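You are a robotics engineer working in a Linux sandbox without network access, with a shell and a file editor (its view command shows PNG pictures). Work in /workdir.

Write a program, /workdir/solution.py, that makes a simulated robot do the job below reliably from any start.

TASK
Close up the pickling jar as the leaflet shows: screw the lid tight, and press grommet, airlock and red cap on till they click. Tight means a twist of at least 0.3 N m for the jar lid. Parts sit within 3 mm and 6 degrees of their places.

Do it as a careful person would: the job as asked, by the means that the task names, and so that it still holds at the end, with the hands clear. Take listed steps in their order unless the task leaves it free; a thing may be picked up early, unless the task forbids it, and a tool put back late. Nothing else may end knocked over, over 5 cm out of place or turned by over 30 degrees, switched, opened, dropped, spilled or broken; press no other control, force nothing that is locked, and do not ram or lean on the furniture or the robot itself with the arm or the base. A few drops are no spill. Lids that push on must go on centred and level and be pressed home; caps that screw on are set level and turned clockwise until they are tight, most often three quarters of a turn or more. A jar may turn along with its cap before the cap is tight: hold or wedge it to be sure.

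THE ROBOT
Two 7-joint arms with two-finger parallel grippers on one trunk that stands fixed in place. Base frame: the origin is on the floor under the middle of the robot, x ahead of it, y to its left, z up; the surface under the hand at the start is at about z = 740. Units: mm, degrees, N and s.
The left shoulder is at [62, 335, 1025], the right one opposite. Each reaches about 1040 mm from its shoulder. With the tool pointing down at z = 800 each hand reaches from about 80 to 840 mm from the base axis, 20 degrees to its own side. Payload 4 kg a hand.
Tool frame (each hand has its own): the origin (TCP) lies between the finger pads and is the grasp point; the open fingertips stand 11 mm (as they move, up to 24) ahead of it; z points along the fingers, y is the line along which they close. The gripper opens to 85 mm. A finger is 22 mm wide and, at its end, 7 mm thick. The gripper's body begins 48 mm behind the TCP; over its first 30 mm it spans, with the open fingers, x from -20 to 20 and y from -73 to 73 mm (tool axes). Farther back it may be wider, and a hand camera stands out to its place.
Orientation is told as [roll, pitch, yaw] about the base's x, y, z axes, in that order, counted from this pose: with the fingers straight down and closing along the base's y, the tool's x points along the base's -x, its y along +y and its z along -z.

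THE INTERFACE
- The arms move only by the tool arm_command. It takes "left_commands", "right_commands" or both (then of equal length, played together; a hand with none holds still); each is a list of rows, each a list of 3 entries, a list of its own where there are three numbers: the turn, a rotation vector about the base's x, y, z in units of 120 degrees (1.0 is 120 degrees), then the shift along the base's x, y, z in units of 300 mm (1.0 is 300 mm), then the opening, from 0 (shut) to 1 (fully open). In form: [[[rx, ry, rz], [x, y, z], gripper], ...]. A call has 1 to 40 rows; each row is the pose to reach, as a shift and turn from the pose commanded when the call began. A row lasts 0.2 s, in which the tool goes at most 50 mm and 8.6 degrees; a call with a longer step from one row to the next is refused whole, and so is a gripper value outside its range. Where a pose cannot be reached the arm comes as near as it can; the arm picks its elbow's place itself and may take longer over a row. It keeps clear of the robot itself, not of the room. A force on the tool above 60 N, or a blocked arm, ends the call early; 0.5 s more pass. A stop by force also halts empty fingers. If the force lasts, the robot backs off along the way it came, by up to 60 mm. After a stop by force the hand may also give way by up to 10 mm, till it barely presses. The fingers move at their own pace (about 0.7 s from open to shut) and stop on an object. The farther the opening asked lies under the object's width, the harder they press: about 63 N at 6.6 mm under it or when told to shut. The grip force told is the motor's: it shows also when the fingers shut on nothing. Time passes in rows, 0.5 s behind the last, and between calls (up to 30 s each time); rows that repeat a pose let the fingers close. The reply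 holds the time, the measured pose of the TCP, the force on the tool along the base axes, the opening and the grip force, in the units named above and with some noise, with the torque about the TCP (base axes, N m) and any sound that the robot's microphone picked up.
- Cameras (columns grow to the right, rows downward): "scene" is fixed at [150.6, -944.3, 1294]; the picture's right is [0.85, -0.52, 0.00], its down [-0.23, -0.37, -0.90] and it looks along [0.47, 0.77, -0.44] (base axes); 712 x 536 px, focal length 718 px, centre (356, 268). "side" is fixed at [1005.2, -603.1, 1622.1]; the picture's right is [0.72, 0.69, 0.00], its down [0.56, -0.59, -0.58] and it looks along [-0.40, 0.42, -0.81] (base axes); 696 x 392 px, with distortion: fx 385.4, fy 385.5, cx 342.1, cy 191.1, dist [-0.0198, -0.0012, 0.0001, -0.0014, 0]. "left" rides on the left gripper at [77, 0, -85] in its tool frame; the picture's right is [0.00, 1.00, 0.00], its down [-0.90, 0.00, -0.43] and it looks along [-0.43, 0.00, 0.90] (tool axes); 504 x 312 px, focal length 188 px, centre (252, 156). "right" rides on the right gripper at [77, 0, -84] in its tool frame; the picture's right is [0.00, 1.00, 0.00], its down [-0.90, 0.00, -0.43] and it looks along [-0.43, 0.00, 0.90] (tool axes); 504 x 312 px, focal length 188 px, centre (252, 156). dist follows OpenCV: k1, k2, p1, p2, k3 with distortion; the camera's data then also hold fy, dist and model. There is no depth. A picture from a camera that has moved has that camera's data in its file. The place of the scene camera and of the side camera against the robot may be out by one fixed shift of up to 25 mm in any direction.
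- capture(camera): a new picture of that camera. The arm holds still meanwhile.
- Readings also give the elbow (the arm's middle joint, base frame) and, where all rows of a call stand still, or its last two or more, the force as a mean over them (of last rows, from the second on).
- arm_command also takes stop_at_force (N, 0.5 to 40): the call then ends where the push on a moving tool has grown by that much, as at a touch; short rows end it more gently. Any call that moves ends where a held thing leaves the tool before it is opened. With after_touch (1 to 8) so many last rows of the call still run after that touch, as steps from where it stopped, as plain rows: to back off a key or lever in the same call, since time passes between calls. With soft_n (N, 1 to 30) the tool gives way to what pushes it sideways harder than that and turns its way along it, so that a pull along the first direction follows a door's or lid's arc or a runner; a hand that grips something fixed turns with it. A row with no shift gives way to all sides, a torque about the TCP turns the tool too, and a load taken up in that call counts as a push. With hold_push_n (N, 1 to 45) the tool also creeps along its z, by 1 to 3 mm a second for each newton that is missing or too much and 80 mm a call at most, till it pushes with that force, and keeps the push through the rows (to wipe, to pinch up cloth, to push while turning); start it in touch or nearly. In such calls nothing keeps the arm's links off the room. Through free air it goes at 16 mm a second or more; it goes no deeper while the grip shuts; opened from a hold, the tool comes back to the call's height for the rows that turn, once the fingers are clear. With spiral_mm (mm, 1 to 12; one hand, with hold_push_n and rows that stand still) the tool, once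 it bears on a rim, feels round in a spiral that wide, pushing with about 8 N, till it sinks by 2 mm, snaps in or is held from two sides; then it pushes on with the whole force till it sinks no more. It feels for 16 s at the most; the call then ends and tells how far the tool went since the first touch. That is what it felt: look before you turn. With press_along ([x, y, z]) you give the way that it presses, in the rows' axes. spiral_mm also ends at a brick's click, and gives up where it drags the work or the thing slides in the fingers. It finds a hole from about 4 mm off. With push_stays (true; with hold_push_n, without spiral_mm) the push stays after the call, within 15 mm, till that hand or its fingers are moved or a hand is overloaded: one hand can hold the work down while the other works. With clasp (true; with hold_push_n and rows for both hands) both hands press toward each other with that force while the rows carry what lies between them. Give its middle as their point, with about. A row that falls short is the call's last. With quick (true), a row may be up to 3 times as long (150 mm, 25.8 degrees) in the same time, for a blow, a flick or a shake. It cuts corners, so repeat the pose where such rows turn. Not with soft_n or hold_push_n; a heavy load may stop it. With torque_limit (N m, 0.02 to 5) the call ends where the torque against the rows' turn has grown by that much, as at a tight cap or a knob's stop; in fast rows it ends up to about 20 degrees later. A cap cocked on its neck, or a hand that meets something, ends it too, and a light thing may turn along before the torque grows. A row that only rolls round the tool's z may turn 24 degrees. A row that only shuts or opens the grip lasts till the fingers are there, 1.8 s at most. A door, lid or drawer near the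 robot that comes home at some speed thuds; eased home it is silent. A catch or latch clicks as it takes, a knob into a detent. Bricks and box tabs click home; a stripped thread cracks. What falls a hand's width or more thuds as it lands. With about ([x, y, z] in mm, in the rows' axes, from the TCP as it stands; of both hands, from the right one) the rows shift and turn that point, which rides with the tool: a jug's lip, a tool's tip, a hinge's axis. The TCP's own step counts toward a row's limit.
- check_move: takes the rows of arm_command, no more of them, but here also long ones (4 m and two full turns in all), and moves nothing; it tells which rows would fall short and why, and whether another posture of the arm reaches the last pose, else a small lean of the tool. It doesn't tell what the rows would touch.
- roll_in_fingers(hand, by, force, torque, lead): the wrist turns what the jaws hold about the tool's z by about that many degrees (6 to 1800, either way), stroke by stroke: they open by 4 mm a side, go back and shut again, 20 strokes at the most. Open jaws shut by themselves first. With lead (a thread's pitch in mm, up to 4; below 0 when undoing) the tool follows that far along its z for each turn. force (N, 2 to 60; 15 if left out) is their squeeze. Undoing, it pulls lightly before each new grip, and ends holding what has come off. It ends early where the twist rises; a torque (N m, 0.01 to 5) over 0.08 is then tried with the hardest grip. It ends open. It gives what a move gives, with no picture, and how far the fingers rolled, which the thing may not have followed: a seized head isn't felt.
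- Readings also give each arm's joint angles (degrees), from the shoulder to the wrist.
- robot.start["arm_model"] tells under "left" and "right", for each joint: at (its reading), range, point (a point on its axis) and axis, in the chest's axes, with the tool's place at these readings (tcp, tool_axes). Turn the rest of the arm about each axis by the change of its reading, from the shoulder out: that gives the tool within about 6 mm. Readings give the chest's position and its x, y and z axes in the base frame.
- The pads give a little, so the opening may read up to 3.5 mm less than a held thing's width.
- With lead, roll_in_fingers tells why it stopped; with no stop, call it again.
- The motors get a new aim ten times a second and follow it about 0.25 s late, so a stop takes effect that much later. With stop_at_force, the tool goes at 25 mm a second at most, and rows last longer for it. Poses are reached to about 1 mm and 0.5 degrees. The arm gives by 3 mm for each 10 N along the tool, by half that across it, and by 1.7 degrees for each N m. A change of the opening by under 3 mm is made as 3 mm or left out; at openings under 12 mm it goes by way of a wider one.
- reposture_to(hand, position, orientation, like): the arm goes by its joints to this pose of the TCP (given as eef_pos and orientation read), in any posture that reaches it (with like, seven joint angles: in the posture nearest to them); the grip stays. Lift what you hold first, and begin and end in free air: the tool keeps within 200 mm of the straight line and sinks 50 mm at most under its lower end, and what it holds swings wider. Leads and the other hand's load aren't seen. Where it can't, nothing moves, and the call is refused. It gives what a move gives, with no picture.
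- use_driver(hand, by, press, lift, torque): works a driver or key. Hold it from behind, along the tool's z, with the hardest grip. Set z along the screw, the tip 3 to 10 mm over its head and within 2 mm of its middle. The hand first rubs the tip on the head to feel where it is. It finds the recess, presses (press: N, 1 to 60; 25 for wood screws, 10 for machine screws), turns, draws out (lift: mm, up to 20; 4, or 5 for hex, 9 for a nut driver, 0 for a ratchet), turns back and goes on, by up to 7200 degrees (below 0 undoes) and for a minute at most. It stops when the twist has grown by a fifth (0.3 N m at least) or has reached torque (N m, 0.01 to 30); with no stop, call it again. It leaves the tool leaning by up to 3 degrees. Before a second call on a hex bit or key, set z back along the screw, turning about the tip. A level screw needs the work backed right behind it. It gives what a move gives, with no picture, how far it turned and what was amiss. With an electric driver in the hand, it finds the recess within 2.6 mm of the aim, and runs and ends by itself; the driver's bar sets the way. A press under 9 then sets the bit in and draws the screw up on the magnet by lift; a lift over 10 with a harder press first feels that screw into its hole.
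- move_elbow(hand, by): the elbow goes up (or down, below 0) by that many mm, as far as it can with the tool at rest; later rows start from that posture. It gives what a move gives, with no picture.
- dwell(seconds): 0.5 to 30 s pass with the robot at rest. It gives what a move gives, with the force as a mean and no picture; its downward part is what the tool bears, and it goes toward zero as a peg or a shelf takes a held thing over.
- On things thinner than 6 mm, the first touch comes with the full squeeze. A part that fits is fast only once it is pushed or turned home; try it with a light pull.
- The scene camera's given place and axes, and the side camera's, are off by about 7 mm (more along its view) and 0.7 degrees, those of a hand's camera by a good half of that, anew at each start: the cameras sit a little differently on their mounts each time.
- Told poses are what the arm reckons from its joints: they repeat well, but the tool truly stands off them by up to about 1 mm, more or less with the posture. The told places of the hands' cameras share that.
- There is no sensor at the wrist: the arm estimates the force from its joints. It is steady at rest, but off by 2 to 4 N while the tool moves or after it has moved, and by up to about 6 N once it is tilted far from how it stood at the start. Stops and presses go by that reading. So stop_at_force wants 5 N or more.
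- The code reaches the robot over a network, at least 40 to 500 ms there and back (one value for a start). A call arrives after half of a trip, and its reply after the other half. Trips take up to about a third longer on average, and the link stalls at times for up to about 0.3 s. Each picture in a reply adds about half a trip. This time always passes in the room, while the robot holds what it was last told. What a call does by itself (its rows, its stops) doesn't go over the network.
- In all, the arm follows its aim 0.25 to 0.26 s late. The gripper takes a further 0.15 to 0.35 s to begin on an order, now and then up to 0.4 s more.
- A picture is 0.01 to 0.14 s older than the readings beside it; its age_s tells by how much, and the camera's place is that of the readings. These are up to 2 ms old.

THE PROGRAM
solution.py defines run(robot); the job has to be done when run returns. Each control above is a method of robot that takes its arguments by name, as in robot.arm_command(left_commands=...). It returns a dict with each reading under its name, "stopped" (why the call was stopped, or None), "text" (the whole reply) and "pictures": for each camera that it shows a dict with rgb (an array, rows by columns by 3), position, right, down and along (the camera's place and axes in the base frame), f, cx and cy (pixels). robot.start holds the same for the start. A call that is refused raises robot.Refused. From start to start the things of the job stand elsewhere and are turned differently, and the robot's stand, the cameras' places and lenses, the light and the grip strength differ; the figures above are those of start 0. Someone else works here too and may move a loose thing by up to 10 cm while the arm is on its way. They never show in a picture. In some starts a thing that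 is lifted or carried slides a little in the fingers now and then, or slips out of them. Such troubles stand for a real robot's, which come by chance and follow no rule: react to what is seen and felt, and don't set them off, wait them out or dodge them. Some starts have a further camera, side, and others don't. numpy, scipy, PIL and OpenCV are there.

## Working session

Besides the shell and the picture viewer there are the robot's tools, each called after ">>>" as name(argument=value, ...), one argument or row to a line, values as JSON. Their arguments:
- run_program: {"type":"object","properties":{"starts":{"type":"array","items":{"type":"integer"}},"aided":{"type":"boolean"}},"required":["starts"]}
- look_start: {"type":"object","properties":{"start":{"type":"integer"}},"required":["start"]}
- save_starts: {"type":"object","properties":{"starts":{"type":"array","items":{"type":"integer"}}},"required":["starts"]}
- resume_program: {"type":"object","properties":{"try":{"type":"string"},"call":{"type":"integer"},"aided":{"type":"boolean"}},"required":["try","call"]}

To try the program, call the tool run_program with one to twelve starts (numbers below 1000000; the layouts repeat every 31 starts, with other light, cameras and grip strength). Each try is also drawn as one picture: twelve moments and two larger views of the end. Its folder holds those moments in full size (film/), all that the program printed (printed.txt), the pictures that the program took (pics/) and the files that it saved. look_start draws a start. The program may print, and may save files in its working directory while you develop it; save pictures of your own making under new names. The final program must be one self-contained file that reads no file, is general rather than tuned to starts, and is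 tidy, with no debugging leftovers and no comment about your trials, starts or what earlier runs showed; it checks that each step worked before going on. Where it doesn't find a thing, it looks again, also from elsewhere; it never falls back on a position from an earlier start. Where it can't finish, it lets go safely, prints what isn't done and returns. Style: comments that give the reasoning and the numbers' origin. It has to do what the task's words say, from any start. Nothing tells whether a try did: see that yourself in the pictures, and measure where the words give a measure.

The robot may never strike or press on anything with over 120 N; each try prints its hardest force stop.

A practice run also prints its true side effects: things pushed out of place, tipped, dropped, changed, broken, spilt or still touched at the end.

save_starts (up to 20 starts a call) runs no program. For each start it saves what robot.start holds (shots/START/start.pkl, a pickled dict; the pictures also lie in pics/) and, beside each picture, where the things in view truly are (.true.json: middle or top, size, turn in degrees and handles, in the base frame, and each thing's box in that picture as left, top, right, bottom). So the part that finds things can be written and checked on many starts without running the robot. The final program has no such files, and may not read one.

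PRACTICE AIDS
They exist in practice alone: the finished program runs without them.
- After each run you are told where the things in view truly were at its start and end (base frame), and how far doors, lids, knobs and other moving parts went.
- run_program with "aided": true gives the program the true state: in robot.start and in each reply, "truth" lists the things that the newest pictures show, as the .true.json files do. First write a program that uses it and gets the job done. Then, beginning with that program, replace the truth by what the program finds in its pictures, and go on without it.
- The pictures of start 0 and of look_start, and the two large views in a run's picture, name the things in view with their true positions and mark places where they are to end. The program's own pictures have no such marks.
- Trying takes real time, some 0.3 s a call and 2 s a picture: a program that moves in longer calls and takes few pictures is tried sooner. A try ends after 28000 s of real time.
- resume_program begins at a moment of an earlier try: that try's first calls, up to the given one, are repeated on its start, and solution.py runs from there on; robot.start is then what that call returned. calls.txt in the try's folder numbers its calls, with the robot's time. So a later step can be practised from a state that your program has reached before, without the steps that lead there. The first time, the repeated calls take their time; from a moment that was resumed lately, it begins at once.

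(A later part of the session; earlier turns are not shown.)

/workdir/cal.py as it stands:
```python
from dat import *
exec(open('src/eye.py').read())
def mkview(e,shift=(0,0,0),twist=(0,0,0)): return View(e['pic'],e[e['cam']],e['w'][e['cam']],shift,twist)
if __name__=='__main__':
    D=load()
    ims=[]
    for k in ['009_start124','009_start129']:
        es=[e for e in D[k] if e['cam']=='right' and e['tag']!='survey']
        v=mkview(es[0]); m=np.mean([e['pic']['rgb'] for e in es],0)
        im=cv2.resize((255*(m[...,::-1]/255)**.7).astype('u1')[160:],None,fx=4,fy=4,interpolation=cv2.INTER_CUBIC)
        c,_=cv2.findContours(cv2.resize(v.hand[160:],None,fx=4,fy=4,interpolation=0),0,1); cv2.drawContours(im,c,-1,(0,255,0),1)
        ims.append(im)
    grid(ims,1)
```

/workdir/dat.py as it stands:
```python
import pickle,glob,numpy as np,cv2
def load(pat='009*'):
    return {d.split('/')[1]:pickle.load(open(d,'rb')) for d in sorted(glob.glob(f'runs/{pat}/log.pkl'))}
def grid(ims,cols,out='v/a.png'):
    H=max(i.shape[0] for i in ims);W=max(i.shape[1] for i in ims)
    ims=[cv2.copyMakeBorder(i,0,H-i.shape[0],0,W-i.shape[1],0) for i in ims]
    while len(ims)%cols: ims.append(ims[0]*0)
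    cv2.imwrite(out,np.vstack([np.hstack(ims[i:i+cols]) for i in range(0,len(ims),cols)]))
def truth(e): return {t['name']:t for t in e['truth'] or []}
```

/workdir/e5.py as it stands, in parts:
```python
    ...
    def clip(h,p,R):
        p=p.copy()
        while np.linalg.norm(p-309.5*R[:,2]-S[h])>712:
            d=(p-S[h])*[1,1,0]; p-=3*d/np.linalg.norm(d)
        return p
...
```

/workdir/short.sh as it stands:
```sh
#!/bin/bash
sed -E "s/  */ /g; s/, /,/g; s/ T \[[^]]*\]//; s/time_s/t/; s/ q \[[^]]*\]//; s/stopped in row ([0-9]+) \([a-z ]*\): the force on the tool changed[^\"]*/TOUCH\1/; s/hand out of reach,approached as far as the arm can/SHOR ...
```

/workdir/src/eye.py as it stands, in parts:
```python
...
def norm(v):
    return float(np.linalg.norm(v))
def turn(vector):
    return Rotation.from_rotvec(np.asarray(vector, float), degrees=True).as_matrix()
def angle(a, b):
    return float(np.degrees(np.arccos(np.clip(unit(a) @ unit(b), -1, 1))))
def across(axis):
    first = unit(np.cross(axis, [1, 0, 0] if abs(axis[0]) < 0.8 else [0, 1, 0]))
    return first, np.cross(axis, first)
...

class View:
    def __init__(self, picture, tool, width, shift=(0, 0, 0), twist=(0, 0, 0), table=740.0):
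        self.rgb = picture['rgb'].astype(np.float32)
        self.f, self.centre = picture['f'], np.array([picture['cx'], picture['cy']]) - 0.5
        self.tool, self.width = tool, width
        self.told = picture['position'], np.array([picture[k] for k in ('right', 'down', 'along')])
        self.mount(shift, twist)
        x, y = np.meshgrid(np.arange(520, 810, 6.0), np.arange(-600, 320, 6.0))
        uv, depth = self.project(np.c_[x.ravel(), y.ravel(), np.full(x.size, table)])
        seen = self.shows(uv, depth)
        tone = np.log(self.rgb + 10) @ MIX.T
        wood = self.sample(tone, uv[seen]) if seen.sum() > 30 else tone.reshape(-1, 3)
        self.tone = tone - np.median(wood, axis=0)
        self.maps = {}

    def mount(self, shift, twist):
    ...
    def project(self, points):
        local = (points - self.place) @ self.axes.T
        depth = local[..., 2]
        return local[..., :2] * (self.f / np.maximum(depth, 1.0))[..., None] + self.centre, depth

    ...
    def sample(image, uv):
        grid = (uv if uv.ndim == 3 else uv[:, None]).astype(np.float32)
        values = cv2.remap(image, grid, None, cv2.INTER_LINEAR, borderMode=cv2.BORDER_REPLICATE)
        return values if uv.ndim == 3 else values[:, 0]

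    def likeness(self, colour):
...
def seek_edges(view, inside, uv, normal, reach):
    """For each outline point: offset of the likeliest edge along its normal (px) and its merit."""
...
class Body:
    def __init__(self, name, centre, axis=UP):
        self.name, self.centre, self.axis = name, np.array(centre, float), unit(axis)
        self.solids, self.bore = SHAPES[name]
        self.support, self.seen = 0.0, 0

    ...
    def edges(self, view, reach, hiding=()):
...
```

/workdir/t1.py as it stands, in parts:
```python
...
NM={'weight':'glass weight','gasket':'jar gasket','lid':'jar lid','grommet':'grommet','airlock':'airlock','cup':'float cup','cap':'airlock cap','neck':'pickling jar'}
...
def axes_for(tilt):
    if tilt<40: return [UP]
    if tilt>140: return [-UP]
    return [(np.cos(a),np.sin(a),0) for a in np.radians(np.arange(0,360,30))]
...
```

View /workdir/v/a.png

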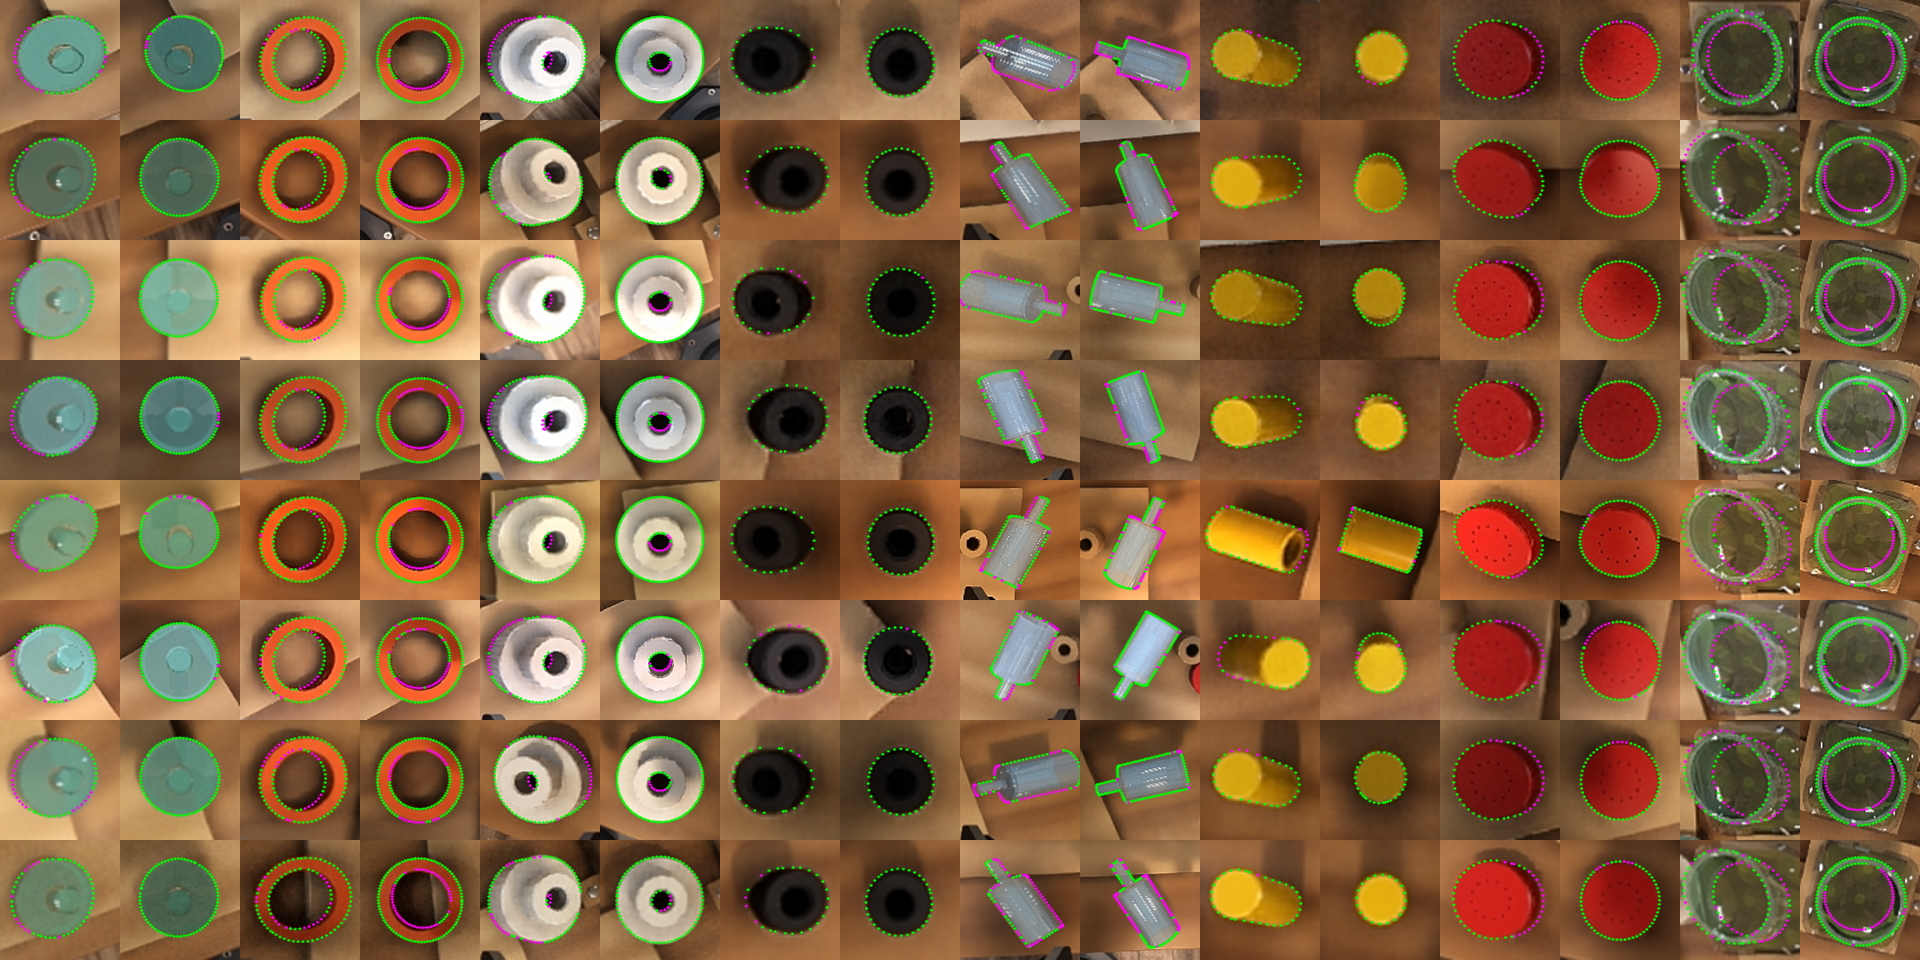

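```bash
cd /workdir; cat > ba.py <<'E'
from t1 import *
import scipy.sparse as sp, scipy.sparse.linalg as spl
D=load('009*'); 
# shape params: (name, kind, value) ; z levels shared by value
def params():
    P=[]
    for n,(S,B) in SHAPES.items():
        zs=sorted({z for s in S+([B] if B else []) for z in s[:2]})
        P+=[(n,'z',z) for z in zs]+[(n,'r',s[2]) for s in S+([B] if B else [])]
    return P
runs=[]
for k,l in D.items():
    V=[mkview(e) for e in l]; B={}
    for n,N in NM.items():
        es=[i for i,e in enumerate(l) if e['tag'].endswith(N)] if n!='neck' else [1,len(l)-1]
        if not es: continue
        t=truth(l[es[-1]])[N]; c=np.array(t['centre'])
        if n=='neck': c[2]=855-SHAPES[n][0][0][1]
        b=max((Body(n,c,a).fit([V[i] for i in es]) for a in axes_for(t['tilt'])),key=lambda b:b.support)
        use=[i for i,e in enumerate(l) if N in truth(e) and norm(np.array(truth(e)[N]['centre'])[:2]-c[:2])<1.5 and (e['tag']!='viewer' or n=='neck') and angle(c-V[i].place,V[i].axes[2])<50 and norm(c-V[i].place)<420]
        B[n]=(b,c,t['tilt'],use)
    runs.append((k,l,V,B,{'left':np.zeros(6),'right':np.zeros(6)}))
P0=params()
for it,reach in enumerate((6,5,4,3,2.5,2.5,2.5,2.5)):
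    P=params(); ns=len(P); N=ns+len(runs)*52
    H=np.zeros((N,N)); g=np.zeros(N); rs=[]
    for j,(p,p0) in enumerate(zip(P,P0)):
        n=p[0]; ext=max(s[1] for s in SHAPES[n][0]),min(s[0] for s in SHAPES[n][0])
        w=1/.05**2 if (p[1]=='z' and p[2] in ext and not(n=='neck' and p[2]<0)) or it<2 else 1/3.**2
        H[j,j]+=w; g[j]+=w*(p0[2]-p[2])
    for ri,(k,l,V,B,C) in enumerate(runs):
        o=ns+ri*52
        for hi,h in enumerate(('left','right')):
            for a in range(6):
                w=1/(3.**2 if a<3 else .4**2); H[o+hi*6+a,o+hi*6+a]+=w; g[o+hi*6+a]-=w*C[h][a]
        for bi,n in enumerate(NM):
            ob=o+12+bi*5; H[ob:ob+5,ob:ob+5]+=np.eye(5)*1e-3
            if n not in B: continue
            b,c,tilt,use=B[n]; tips=np.array(across(b.axis))
            H[ob:ob+3,ob:ob+3]+=np.eye(3)/.4**2; g[ob:ob+3]+=(c-b.centre)/.4**2
            if tilt==0: H[ob+3:ob+5,ob+3:ob+5]+=np.eye(2)/.005**2; g[ob+3:ob+5]+=tips@np.cross(b.axis,UP)/.005**2
            for i in use:
                v=V[i]; e=b.edges(v,reach)
                if not e: continue
                X,G,off,m=e[:4]; R=v.tool[1]; hi=l[i]['cam']=='right'
                z=(X-b.centre)@b.axis; rad=X-b.centre-np.outer(z,b.axis); r=np.linalg.norm(rad,axis=1); rad/=r[:,None]
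                cols=[];J=[]
                for j,p in enumerate(P):
                    if p[0]==n: cols.append(j); J.append((np.abs(z-p[2])<1e-3)*(G@b.axis) if p[1]=='z' else (np.abs(r-p[2])<1e-3)*(G*rad).sum(1))
                J=np.c_[np.array(J).T,-G@R,-np.radians(np.cross(X-v.place,G)@R),G,np.cross(X-b.centre,G)@tips.T]
                cols+=list(range(o+hi*6,o+hi*6+6))+list(range(ob,ob+5))
                w=m/(1+(off/(reach/3))**2)**2/.5**2*min(1,12/len(X)); H[np.ix_(cols,cols)]+=J.T*w@J; g[cols]+=J.T*w@off; rs+=list(off[m>.3])
    d=np.linalg.solve(H,g); print(it,round(np.median(np.abs(rs)),3),end='; ')
    for n,(S,Bo) in list(SHAPES.items()):
        f=lambda s:tuple(x+d[P.index((n,kk,x))] for x,kk in zip(s,'zzr'))
        SHAPES[n]=([f(s) for s in S],Bo and f(Bo))
    for ri,(k,l,V,B,C) in enumerate(runs):
        o=ns+ri*52; C['left']+=d[o:o+6]; C['right']+=d[o+6:o+12]
        for v,e in zip(V,l): v.mount(C[e['cam']][:3],C[e['cam']][3:])
        for bi,n in enumerate(NM):
            if n in B:
                b=B[n][0]; s=d[o+12+bi*5:o+17+bi*5]; tips=np.array(across(b.axis)); b.centre+=s[:3]; b.axis=turn(np.degrees(s[3:]@tips))@b.axis; b.solids,b.bore=SHAPES[n]
print()
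for n,(S,B) in SHAPES.items(): print(n,np.round(S,1).tolist(),B and np.round(B,1).tolist())
A=np.array([C[h] for *_,C in runs for h in C]); print(A.mean(0).round(2),A.std(0).round(2)); print(np.linalg.norm(A[:,:3],axis=1).round(1)); print(np.linalg.norm(A[:,3:],axis=1).round(2))
pickle.dump({k:(C,{n:(b[0].centre,b[0].axis) for n,b in B.items()}) for k,l,V,B,C in runs},open('ba.pkl','wb'))
E
time python ba.py
```

```text
0 0.634; 1 0.382; 2 0.33; 3 0.274; 4 0.269; 5 0.249; 6 0.243; 7 0.24; 
neck [[-10.4, 12.5, 29.1]] [-10.4, 12.5, 26.3]
weight [[-10.9, -3.3, 24.1], [-3.3, 11.0, 5.8]] None
gasket [[3.8, 5.0, 29.1], [-5.0, 3.8, 24.0]] [-5.0, 5.0, 21.1]
lid [[-17.0, 1.3, 33.4], [1.3, 17.0, 17.8]] [0.2, 17.0, 8.6]
grommet [[1.4, 8.4, 11.3], [-8.5, 1.4, 6.8]] None
airlock [[-15.2, 39.5, 16.2], [-39.4, -15.2, 4.2]] None
cup [[-16.4, 16.4, 10.3]] None
cap [[-5.5, 5.4, 19.9]] None
[-0.9   0.7  -0.06  0.07  0.04  0.03] [3.08 2.6  3.08 0.25 0.24 0.25]
[3.3 3.3 2.7 3.6 6.7 4.2 2.4 0.4 3.9 7.3 5.9 3.8 4.2 9.1 1.9 3.  7.  3.1
 6.9 8.8 7.1 6.9 5.2 0.6]
[0.19 0.16 0.58 0.34 0.34 0.49 0.92 0.37 0.44 0.17 0.56 0.25 0.31 0.42
 0.68 0.21 0.15 0.42 0.35 0.5  0.47 0.56 0.08 0.45]
real	0m23.437s
user	0m19.993s
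sys	0m3.621s
```

```bash
cd /workdir; cat > fing.py <<'E'
from t1 import *
D=load('009*'); BA=pickle.load(open('ba.pkl','rb'))
# segment: p0, p1, inward point
SEG=np.array([[(8,42.6,11),(-8,42.6,11),(0,42.6,0)],
 [(-11,42.6,7),(-11,42.6,-22),(0,42.6,0)],
 [(11,43.5,11),(11,48.5,11),(11,46,0)],
 [(20,8.5,-54.5),(20,14,-54.5),(20,10,-60)],
 [(20,55,-33),(20,74,-58),(20,50,-60)]],float)
cams=[]
for k,l in D.items():
    for h in('left','right'):
        es=[e for e in l if e['cam']==h and e['tag']!='survey']
        C=BA[k][0][h]; v=mkview(es[0],C[:3],C[3:]); v.rgb=np.mean([e['pic']['rgb'] for e in es],0).astype('f4'); cams.append(v)
if __name__=='__main__':
  ims=[]
  for v in cams[:4]:
    im=cv2.resize((255*(v.rgb[...,::-1]/255)**.7).astype('u1')[170:,:270],None,fx=3.5,fy=3.5,interpolation=cv2.INTER_CUBIC)
    for s in SEG:
        uv,_=v.project(v.tool[0]+(s[:2]*[1,-1,1])@v.tool[1].T); q=((uv-[0,170]+.5)*3.5-.5)
        cv2.line(im,tuple(q[0].round().astype(int)),tuple(q[1].round().astype(int)),(0,255,0),1)
    ims.append(im)
  grid(ims,2)
  # triangulate corner features by hand-free method: print rows of palm shoulder and tip top
  rows=[]
  for v in cams:
    L=v.rgb.mean(2); out=[]
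    for P in ((11,46,11),(20,11,-54.5)):
        for s in(1,-1):
            uv,_=v.project(v.tool[0]+(np.array(P)*[1,s,1])@v.tool[1].T); u,r=np.round(uv).astype(int)
            c=v.rgb[max(r-9,0):r+10,u-1:u+2].mean(1)
            if len(c)<12: continue
            g=np.linalg.norm(np.gradient(c@SHARPNESS.T,axis=0),axis=1); i=np.argmax(g[1:-1])+1; y=r-9+i+.5*(g[i-1]-g[i+1])/(g[i-1]-2*g[i]+g[i+1])
            d=v.tool[1].T@(v.axes.T@np.r_[(np.array([u,y])-v.centre)/v.f,1]); o=v.tool[1].T@(v.place-v.tool[0])
            rows.append((P[0],o[0],o[2],d[0],d[2]))
  rows=np.array(rows)
  for x in(11,20):
    r=rows[rows[:,0]==x]; n=np.c_[r[:,4],-r[:,3]]; n/=np.linalg.norm(n,axis=1)[:,None]; b=(n*r[:,1:3]).sum(1)
    s=np.linalg.lstsq(n,b,rcond=None)[0]; print(x,len(r),s,np.std(n@s-b),'z at nominal x',np.mean((b-n[:,0]*x)/n[:,1]),np.std((b-n[:,0]*x)/n[:,1]))
E
python fing.py
```

```text
11 48 [ 6.16575139 13.99993125] 0.5219346731123583 z at nominal x 7.165142265592273 0.9326184825647655
20 46 [ 15.36708723 -51.33332185] 0.5289161530749225 z at nominal x -53.897235634196775 0.6232545444723816
```

View /workdir/v/a.png

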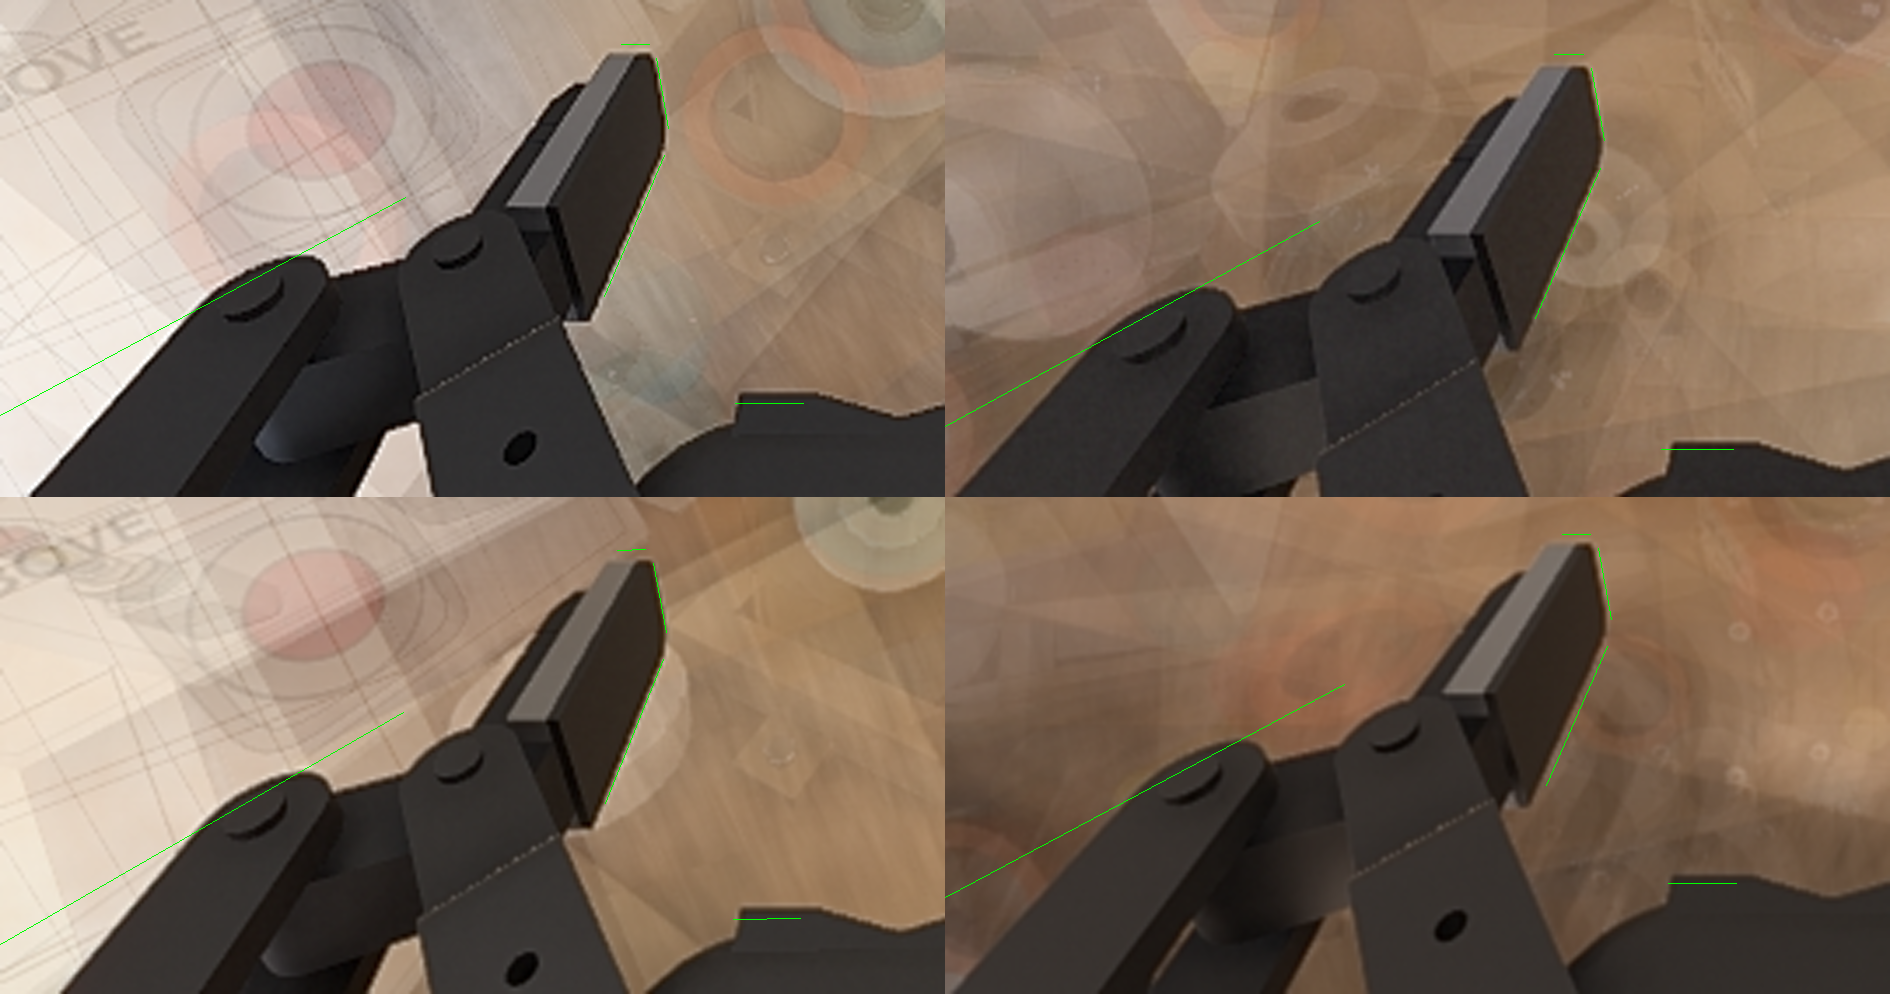

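```bash
cd /workdir; cat > fing2.py <<'E'
from fing import *
v=cams[0]
def back(u,r,x):
    d=v.tool[1].T@(v.axes.T@np.r_[(np.array([u/3.5-.36,r/3.5+169.64])-v.centre)/v.f,1]); o=v.tool[1].T@(v.place-v.tool[0]); return (o+d*(x-o[0])/d[0])*[1,-1,1]
SEG=np.array([[(7,42.6,11),(-7,42.6,11)],[(-11,42.6,5),(-11,42.6,-22)],[(10,48.5,8),(10,44,8)],[(17.5,13,-52.5),(17.5,8.5,-52.5)],
  [back(70,452,13),back(195,312,13)],[back(578,340,19),back(615,435,19)]],float)
S0=SEG.copy(); T=np.linspace(0,1,8)
Cs=np.array([BA[k][0][h] for k in D for h in('left','right')]); C0=Cs.copy(); bias=np.zeros(len(cams))
for it,reach in enumerate((5,4,3,2.5,2.5,2.5)):
    N=SEG.size+7*len(cams); H=np.zeros((N,N)); g=np.zeros(N); rs=[]
    w=1/np.array([.15,.15,3,3,3,3]).repeat(6)**2; H[range(SEG.size),range(SEG.size)]+=w; g[:SEG.size]+=w*(S0-SEG).ravel()
    for ci,v in enumerate(cams):
        o=SEG.size+7*ci; v.mount(Cs[ci,:3],Cs[ci,3:]); w=1/np.array([.7,.7,.7,.1,.1,.1,.3])**2; H[o:o+7,o:o+7]+=np.diag(w); g[o:o+7]+=w*np.r_[C0[ci]-Cs[ci],-bias[ci]]
        R=v.tool[1]; eye=R.T@(v.place-v.tool[0]); A=v.axes@R
        L=v.rgb.mean(2); dark=np.ones_like(L)*.5
        for si,s in enumerate(SEG):
            for m in(1,-1):
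                M=np.array([1,m,1]); X=(s[0]+np.outer(T,s[1]-s[0]))*M; n=np.cross((s[1]-s[0])*M,X-eye)*m
                uv,z=v.project(v.tool[0]+X@R.T); ok=(uv[:,1]<307)&(uv[:,0]>4)&(uv[:,0]<499)
                if ok.sum()<1: continue
                fl=n@A[:2].T; sz=np.linalg.norm(fl,axis=1)[:,None]; G=n/sz*(v.f/z)[:,None]
                off,me=seek_edges(v,dark,uv,fl/sz,reach); off=off-bias[ci]
                if it==0 and ci==0 and m==1: print(si,(fl/sz)[0].round(2),uv[0].round())
                J=np.c_[G*M*(1-T)[:,None],G*M*T[:,None],-G,-np.radians(np.cross(X-eye,G)),np.ones(len(T))]
                cols=list(range(si*6,si*6+6))+list(range(o,o+7)); w=ok/(1+(off/(reach/3))**2)**2/.3**2
                H[np.ix_(cols,cols)]+=J.T*w@J; g[cols]+=J.T*w@off; rs+=list(off[ok])
    d=np.linalg.solve(H,g); SEG+=d[:SEG.size].reshape(SEG.shape); d=d[SEG.size:].reshape(-1,7); Cs+=d[:,:6]; bias+=d[:,6]
    print(round(np.median(np.abs(rs)),3),end=' ')
print(); print(SEG.round(2).tolist()); print((Cs-C0).mean(0).round(2),(Cs-C0).std(0).round(2),bias.round(2))
E
python fing2.py
```

```text
0 [0.98 0.2 ] [323. 188.]
1 [ 0.91 -0.42] [321. 217.]
2 [-0.  1.] [335. 187.]
3 [-0.  1.] [302. 283.]
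4 [-0.73  0.69] [498. 301.]
5 [0.95 0.31] [352. 268.]
0.988 0.174 0.108 0.093 0.085 0.078 
[[[7.0, 42.65, 10.97], [-7.0, 42.63, 10.99]], [[-10.94, 42.66, 5.0], [-10.95, 42.64, -22.0]], [[9.38, 48.06, 9.7], [9.85, 43.8, 8.84]], [[10.21, 13.47, -48.35], [9.95, 8.98, -48.2]], [[11.63, 72.34, -54.85], [11.42, 74.21, -42.0]], [[16.63, 29.56, -48.82], [16.57, 23.1, -56.34]]]
[-0.04  0.04  0.01 -0.03 -0.    0.03] [0.64 0.46 0.56 0.08 0.1  0.15] [-0.07 -0.05  0.04  0.03  0.18 -0.24  0.09 -0.97  0.1   1.01 -0.12  0.01
  0.24 -0.05  0.07  0.   -0.    0.09  0.07  0.08  0.13  0.05 -0.09 -0.04]
```

```bash
cd /workdir; cat >> src/eye.py <<'E'


HAND_EDGES = np.array([
    [(7.0, 42.65, 11.0), (-7.0, 42.65, 11.0)],
    [(-11.0, 42.65, 5.0), (-11.0, 42.65, -22.0)],
    [(9.4, 48.1, 9.7), (9.85, 43.8, 8.85)],
    [(10.2, 13.5, -48.35), (9.95, 9.0, -48.2)],
    [(11.6, 72.3, -54.85), (11.4, 74.2, -42.0)],
    [(16.6, 29.55, -48.8), (16.6, 23.1, -56.35)]])


def calibrate(views):
    """Shift (mm) and twist (degrees) of a hand camera on its mount, in tool axes, from its own open fingers."""
    share = np.linspace(0, 1, 8)[:, None]
    points, ways = [], []
    for side in (1, -1):
        for first, last in HAND_EDGES * [1, side, 1]:
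            points.append(first + share * (last - first))
            ways.append(np.tile(side * (first - last), (len(share), 1)))
    points, ways = np.vstack(points), np.vstack(ways)

    def outline(view):
        place, axes = view.tool
        world = place + points @ axes.T
        normals = np.cross(ways @ axes.T, world - view.place)
        flat = normals @ view.axes[:2].T
        size = np.linalg.norm(flat, axis=1)[:, None]
        uv, depth = view.project(world)
        return world, uv, flat / size, normals / size * (view.f / depth)[:, None]

    grid = np.mgrid[-12:12.1:1.5, -12:12.1:1.5, -12:12.1:1.5].reshape(3, -1).T
    contrast = -(grid ** 2).sum(1) / 50
    for view in views:
        view.mount((0, 0, 0), (0, 0, 0))
        world, _, normal, _ = outline(view)
        uv, _ = view.project(world - (grid @ view.tool[1].T)[:, None])
        light = cv2.GaussianBlur(view.tone[..., 2], (0, 0), 1.0)
        contrast += np.clip(view.sample(light, uv + 2 * normal) - view.sample(light, uv - 2 * normal), -0.3, 0.6).sum(1)
    mount = np.r_[grid[np.argmax(contrast)], 0, 0, 0]
    stiff = 1 / np.array([3, 3, 3, 0.25, 0.25, 0.25]) ** 2
    for reach in (4, 3, 2.5, 2, 2):
        rows, offsets, weights = [], [], []
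        for view in views:
            view.mount(mount[:3], mount[3:])
            world, uv, normal, gain = outline(view)
            offset, merit = seek_edges(view, 0.8 - 0.6 * view.likeness('wood'), uv, normal, reach)
            merit *= np.all((uv > 4) & (uv < 2 * view.centre - 4), axis=1)
            rows.append(-np.c_[gain @ view.tool[1], np.radians(np.cross(world - view.place, gain) @ view.tool[1])])
            offsets.append(offset)
            weights.append(merit / (1 + (3 * offset / reach) ** 2) ** 2 / 0.2 ** 2)
        rows, offsets, weights = np.vstack(rows), np.concatenate(offsets), np.concatenate(weights)
        mount += np.linalg.solve(rows.T * weights @ rows + np.diag(stiff), rows.T * weights @ offsets - stiff * mount)
    return mount, float(np.mean(np.abs(offsets) < 0.5))
E
cat > t2.py <<'E'
from t1 import *
D=load('009*'); BA=pickle.load(open('ba.pkl','rb')); E={'v':[],'sv':[],'s':[],'ba':[]}; CAL={}
for k,l in D.items():
    for h in('left','right'):
        vs=[(e['tag'],mkview(e)) for e in l if e['cam']==h]
        ref,q=calibrate([v for t,v in vs if t!='survey']); CAL[k,h]=ref; E['ba'].append(np.r_[ref-BA[k][0][h],q])
        for key,tags in(('v',['viewer']),('sv',['viewer','survey']),('s',['survey'])):
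            m,q=calibrate([v for t,v in vs if t in tags]); E[key].append(np.r_[m-ref,q])
for k,v in E.items(): v=np.array(v); print(k,v.mean(0).round(2),v.std(0).round(2),np.abs(v).max(0).round(2),v[:,6].min().round(2))
pickle.dump(CAL,open('cal.pkl','wb'))
E
time python t2.py
```

```text
v [ 0.25  0.11 -0.06 -0.02 -0.06  0.02  0.79] [0.73 0.95 0.86 0.27 0.3  0.25 0.17] [1.89 2.31 2.53 0.84 0.69 0.62 0.95] 0.34
sv [ 0.6  -0.15  0.35 -0.03 -0.08 -0.01  0.46] [1.2  1.13 2.13 0.41 0.6  0.3  0.13] [3.92 4.2  5.62 0.9  1.31 1.13 0.82] 0.3
s [ 1.12 -0.44  0.12 -0.03  0.06  0.01  0.5 ] [2.2  1.16 2.58 0.3  0.44 0.28 0.14] [10.16  3.09  5.31  0.76  1.33  0.63  0.81] 0.3
ba [-0.06 -0.21 -0.05 -0.07  0.02 -0.03  0.52] [0.69 0.75 0.46 0.16 0.14 0.14 0.08] [1.81 2.27 1.3  0.52 0.35 0.33 0.7 ] 0.39
real	0m13.184s
user	0m13.540s
sys	0m0.605s
```

```bash
cd /workdir; python - <<'E'
from t1 import *
np.set_printoptions(suppress=True,linewidth=200)
D=load('009*')
al=[]
for k,l in list(D.items()):
    for h in('left','right'):
        o=[]
        for e in l:
            if e['cam']==h:
                p,R=e[h]; c=e['pic']; A=np.array([c[x] for x in('right','down','along')])@R
                o.append(np.r_[R.T@(c['position']-p),np.degrees([A[0,0],A[0,2],np.arctan2(-A[2,0],A[2,2])])])
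        o=np.array(o); al.append(o)
        if k[-1] in '45': print(k,h,o.mean(0).round(2),o.std(0).round(2))
        if k[-1]=='4' and h=='right': print(o.round(2))
print(np.vstack(al).mean(0),np.median(np.vstack(al),0))
E
grep -n "" runs/009_start124/dbg.txt | sed -n 3,8p | ./short.sh; sed -n 1,12p runs/009_start124/calls.txt | cut -c1-200
```

```text
009_start124 left [ 77.21  -0.24 -84.67   0.02  -0.02  25.53] [0.19 0.32 0.29 0.06 0.1  0.03]
009_start124 right [ 77.32   0.72 -84.38  -0.01  -0.01  25.53] [0.28 0.37 0.34 0.03 0.07 0.04]
[[ 77.36   0.55 -84.55   0.04  -0.02  25.56]
 [ 77.62   0.16 -84.72  -0.05  -0.21  25.47]
 [ 77.25   0.91 -84.71  -0.02   0.06  25.55]
 [ 76.83   0.66 -83.78  -0.02  -0.01  25.58]
 [ 77.56   0.24 -84.68   0.01   0.03  25.48]
 [ 77.76   0.59 -84.42   0.02   0.03  25.56]
 [ 76.8    0.65 -83.89  -0.04  -0.03  25.54]
 [ 77.44   0.98 -84.44  -0.06  -0.04  25.58]
 [ 77.27   0.75 -84.47   0.04   0.03  25.46]
 [ 77.12   0.67 -84.15  -0.01   0.02  25.52]
 [ 77.32   0.79 -83.92  -0.02   0.    25.49]
 [ 77.55   1.67 -84.82  -0.03   0.02  25.51]]
009_start125 left [ 76.32   0.18 -84.86  -0.09   0.03  25.5 ] [0.4  0.55 0.38 0.05 0.1  0.07]
009_start125 right [ 75.86  -0.76 -84.69  -0.08   0.05  25.45] [0.38 0.25 0.26 0.03 0.07 0.06]
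009_start134 left [ 77.01  -0.39 -84.78   0.03  -0.05  25.39] [0.19 0.19 0.16 0.03 0.05 0.03]
009_start134 right [ 77.61  -0.44 -84.21   0.05  -0.08  25.42] [0.23 0.44 0.28 0.03 0.04 0.06]
[[ 77.93  -0.7  -84.54   0.04  -0.09  25.41]
 [ 77.8   -0.76 -84.36   0.04  -0.1   25.35]
 [ 77.16   0.59 -83.4    0.13  -0.    25.56]
 [ 77.57  -0.97 -84.5    0.06  -0.07  25.36]
 [ 77.68  -0.55 -84.15   0.02  -0.07  25.36]
 [ 77.58  -0.57 -84.18   0.05  -0.06  25.36]
 [ 77.32  -0.83 -84.08   0.04  -0.1   25.5 ]
 [ 77.64  -0.61 -84.18   0.05  -0.05  25.41]
 [ 77.68  -0.54 -84.57   0.07  -0.03  25.37]
 [ 77.88  -0.53 -84.21   0.06  -0.13  25.44]
 [ 78.    -0.83 -84.17   0.07  -0.1   25.46]
 [ 77.59   0.36 -84.27   0.    -0.11  25.44]
 [ 77.38  -0.06 -84.02   0.08  -0.07  25.46]
 [ 77.39  -0.22 -84.36  -0.01  -0.16  25.36]]
009_start135 left [ 77.46   0.07 -84.58  -0.03   0.02  25.55] [0.2  0.3  0.3  0.03 0.02 0.04]
009_start135 right [ 77.4    1.05 -84.43  -0.06   0.02  25.53] [0.33 0.25 0.35 0.03 0.06 0.04]
[ 76.90222651   0.08918443 -84.59184039  -0.00278425  -0.0109018   25.50117714] [ 76.97931946   0.10066824 -84.58823046  -0.00501044   0.00225791  25.5137099 ]
3:3 left [620. 200. 985.] [619.5,200.2,985.1] [-0.1,10.3,179.7] F [-1.7,0.1,-2.3] w 85.2 0.1 {'t': 18.6}
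4:3 right [ 620. -240. 985.] [620.2,-239.5,984.9] [-0.1,10.0,-180.0] F [0.7,1.5,0.0] w 85.2 0.0 {'t': 18.6}
5:6 left [620. -20. 985.] [619.7,-19.6,985.3] [-0.3,10.2,179.9] F [-0.7,1.0,-1.4] w 85.2 0.1 {'t': 21.4}
6:6 right [ 620. -460. 985.] [620.2,-460.1,984.8] [-0.3,9.9,-179.9] F [0.3,2.7,0.0] w 85.2 0.0 {'t': 21.4}
7:9 left [ 646.5 -107.3 845.9] [646.3,-106.9,846.4] [-0.2,85.0,119.7] F [1.6,-0.7,-2.9] w 85.2 0.0 {'t': 27.6}
8:9 right [ 646.5 -292.7 845.9] [646.5,-293.0,845.8] [-5.0,85.0,-124.9] F [1.5,5.4,-1.7] w 85.2 0.0 {'t': 27.6}
1 8.1 s reposture_to
2 16.3 s reposture_to
3 18.6 s arm_command
4 19.0 s capture
5 19.4 s capture
6 21.4 s arm_command
7 21.8 s capture
8 22.3 s capture
9 27.6 s arm_command
10 28.0 s capture
11 28.5 s capture
12 33.1 s arm_command
```

```bash
cd /workdir; python - <<'E'
import re
s=open('src/eye.py').read()
s=s.replace("""    def __init__(self, picture, tool, width, shift=(0, 0, 0), twist=(0, 0, 0), table=740.0):""","""    def __init__(self, picture, width, shift=(0, 0, 0), twist=(0, 0, 0), table=740.0):""")
s=s.replace("""        self.tool, self.width = tool, width
        self.told = picture['position'], np.array([picture[k] for k in ('right', 'down', 'along')])
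""","""        self.width = width
        self.told = picture['position'], np.array([picture[k] for k in ('right', 'down', 'along')])
        axes = Rotation.from_matrix(self.told[1].T @ CAMERA_AXES).as_matrix()
        self.tool = self.told[0] - axes @ CAMERA_PLACE, axes
""")
s=s.replace("class View:","""CAMERA_PLACE = np.array([77.0, 0.0, -84.6])
CAMERA_AXES = np.array([[0, 1, 0], [-0.9026, 0, -0.4305], [-0.4305, 0, 0.9026]])

class View:""")
open('src/eye.py','w').write(s)
s=open('cal.py').read().replace("View(e['pic'],e[e['cam']],","View(e['pic'],"); open('cal.py','w').write(s)
E
python fing2.py | tail -2
```

```text
[-0.05  0.07  0.   -0.01 -0.    0.06] [0.56 0.47 0.45 0.12 0.12 0.12] [-0.05 -0.02  0.05  0.04  0.21  0.01  0.11  0.11  0.12  0.3  -0.08  0.03
  0.26 -0.04  0.09  0.03  0.02 -0.19  0.17  0.09  0.14 -0.72 -0.05 -0.02]
```

```bash
cd /workdir; python fing2.py | tail -4 | head -2; python t2.py
```

```text
0.974 0.19 0.139 0.101 0.088 0.085 
[[[7.0, 42.63, 10.97], [-7.0, 42.61, 11.0]], [[-10.95, 42.67, 5.0], [-10.94, 42.65, -22.0]], [[9.75, 48.34, 9.33], [9.97, 43.91, 8.8]], [[10.72, 13.25, -48.57], [10.57, 8.76, -48.49]], [[12.0, 71.97, -55.27], [11.72, 73.88, -42.47]], [[17.2, 29.08, -49.36], [17.13, 22.64, -56.86]]]
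v [ 0.12 -0.15 -0.08 -0.05 -0.02 -0.03  0.77] [0.41 0.6  0.23 0.19 0.16 0.21 0.15] [1.55 2.42 0.9  0.75 0.37 0.74 0.95] 0.53
sv [ 0.53 -0.04  0.13 -0.05  0.04 -0.08  0.68] [1.77 0.98 2.25 0.28 0.41 0.24 0.21] [8.3  2.92 7.02 0.9  1.05 0.68 0.94] 0.34
s [ 1.03 -0.23 -0.35 -0.03  0.11 -0.05  0.63] [2.6  1.05 2.83 0.31 0.57 0.28 0.19] [9.15 3.25 7.28 0.96 1.53 0.59 0.94] 0.38
ba [-0.17  0.03  0.06 -0.05 -0.01  0.04  0.86] [0.83 0.77 0.6  0.14 0.09 0.14 0.11] [1.83 1.74 1.78 0.56 0.19 0.43 0.97] 0.58
```

```bash
cd /workdir; python - <<'E'
s=open('src/eye.py').read()
a=s.index("HAND_EDGES = np.array(["); b=s.index("def calibrate")
s=s[:a]+"""HAND_EDGES = np.array([
    [(7.0, 42.62, 11.0), (-7.0, 42.62, 11.0)],
    [(-10.95, 42.66, 5.0), (-10.95, 42.66, -22.0)],
    [(9.75, 48.3, 9.3), (9.95, 43.9, 8.8)],
    [(10.7, 13.25, -48.55), (10.55, 8.75, -48.5)],
    [(12.0, 71.95, -55.25), (11.7, 73.9, -42.45)],
    [(17.2, 29.1, -49.35), (17.15, 22.65, -56.85)]])


"""+s[b:]
s=s.replace("    return mount, float(np.mean(np.abs(offsets) < 0.5))","    calibrate.last=(uv,normal,offset,merit)\n    return mount, float(np.mean(np.abs(offsets) < 0.5))")
open('src/eye.py','w').write(s)
E
cat > t3.py <<'E'
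from t1 import *
D=load('009*'); out=[]
for k,l in D.items():
    for h in('left','right'):
        v=[mkview(e) for e in l if e['cam']==h and e['tag']=='viewer'][0]
        m,q=calibrate([v]); uv,n,o,me=calibrate.last
        im=cv2.resize(v.rgb[165:,:,::-1].astype('u1'),None,fx=2,fy=2,interpolation=cv2.INTER_CUBIC)
        for p,nn,oo,mm in zip(uv,n,o,me):
            a=(p-[0,165]+.5)*2-.5; cv2.line(im,tuple((a*16).astype(int)),tuple(((a+nn*oo*8)*16).astype(int)),(0,255,0) if abs(oo)<.5 else (255,0,255),2 if mm>.2 else 1,cv2.LINE_AA,4)
        out.append((q,im))
out.sort(key=lambda t:t[0]); print([round(q,2) for q,_ in out]); grid([i for _,i in out[:6]],2)
E
python t3.py
```

```text
[0.5, 0.51, 0.55, 0.58, 0.6, 0.61, 0.72, 0.75, 0.79, 0.8, 0.81, 0.84, 0.86, 0.86, 0.88, 0.9, 0.9, 0.91, 0.92, 0.93, 0.93, 0.95, 0.95, 0.95]
```

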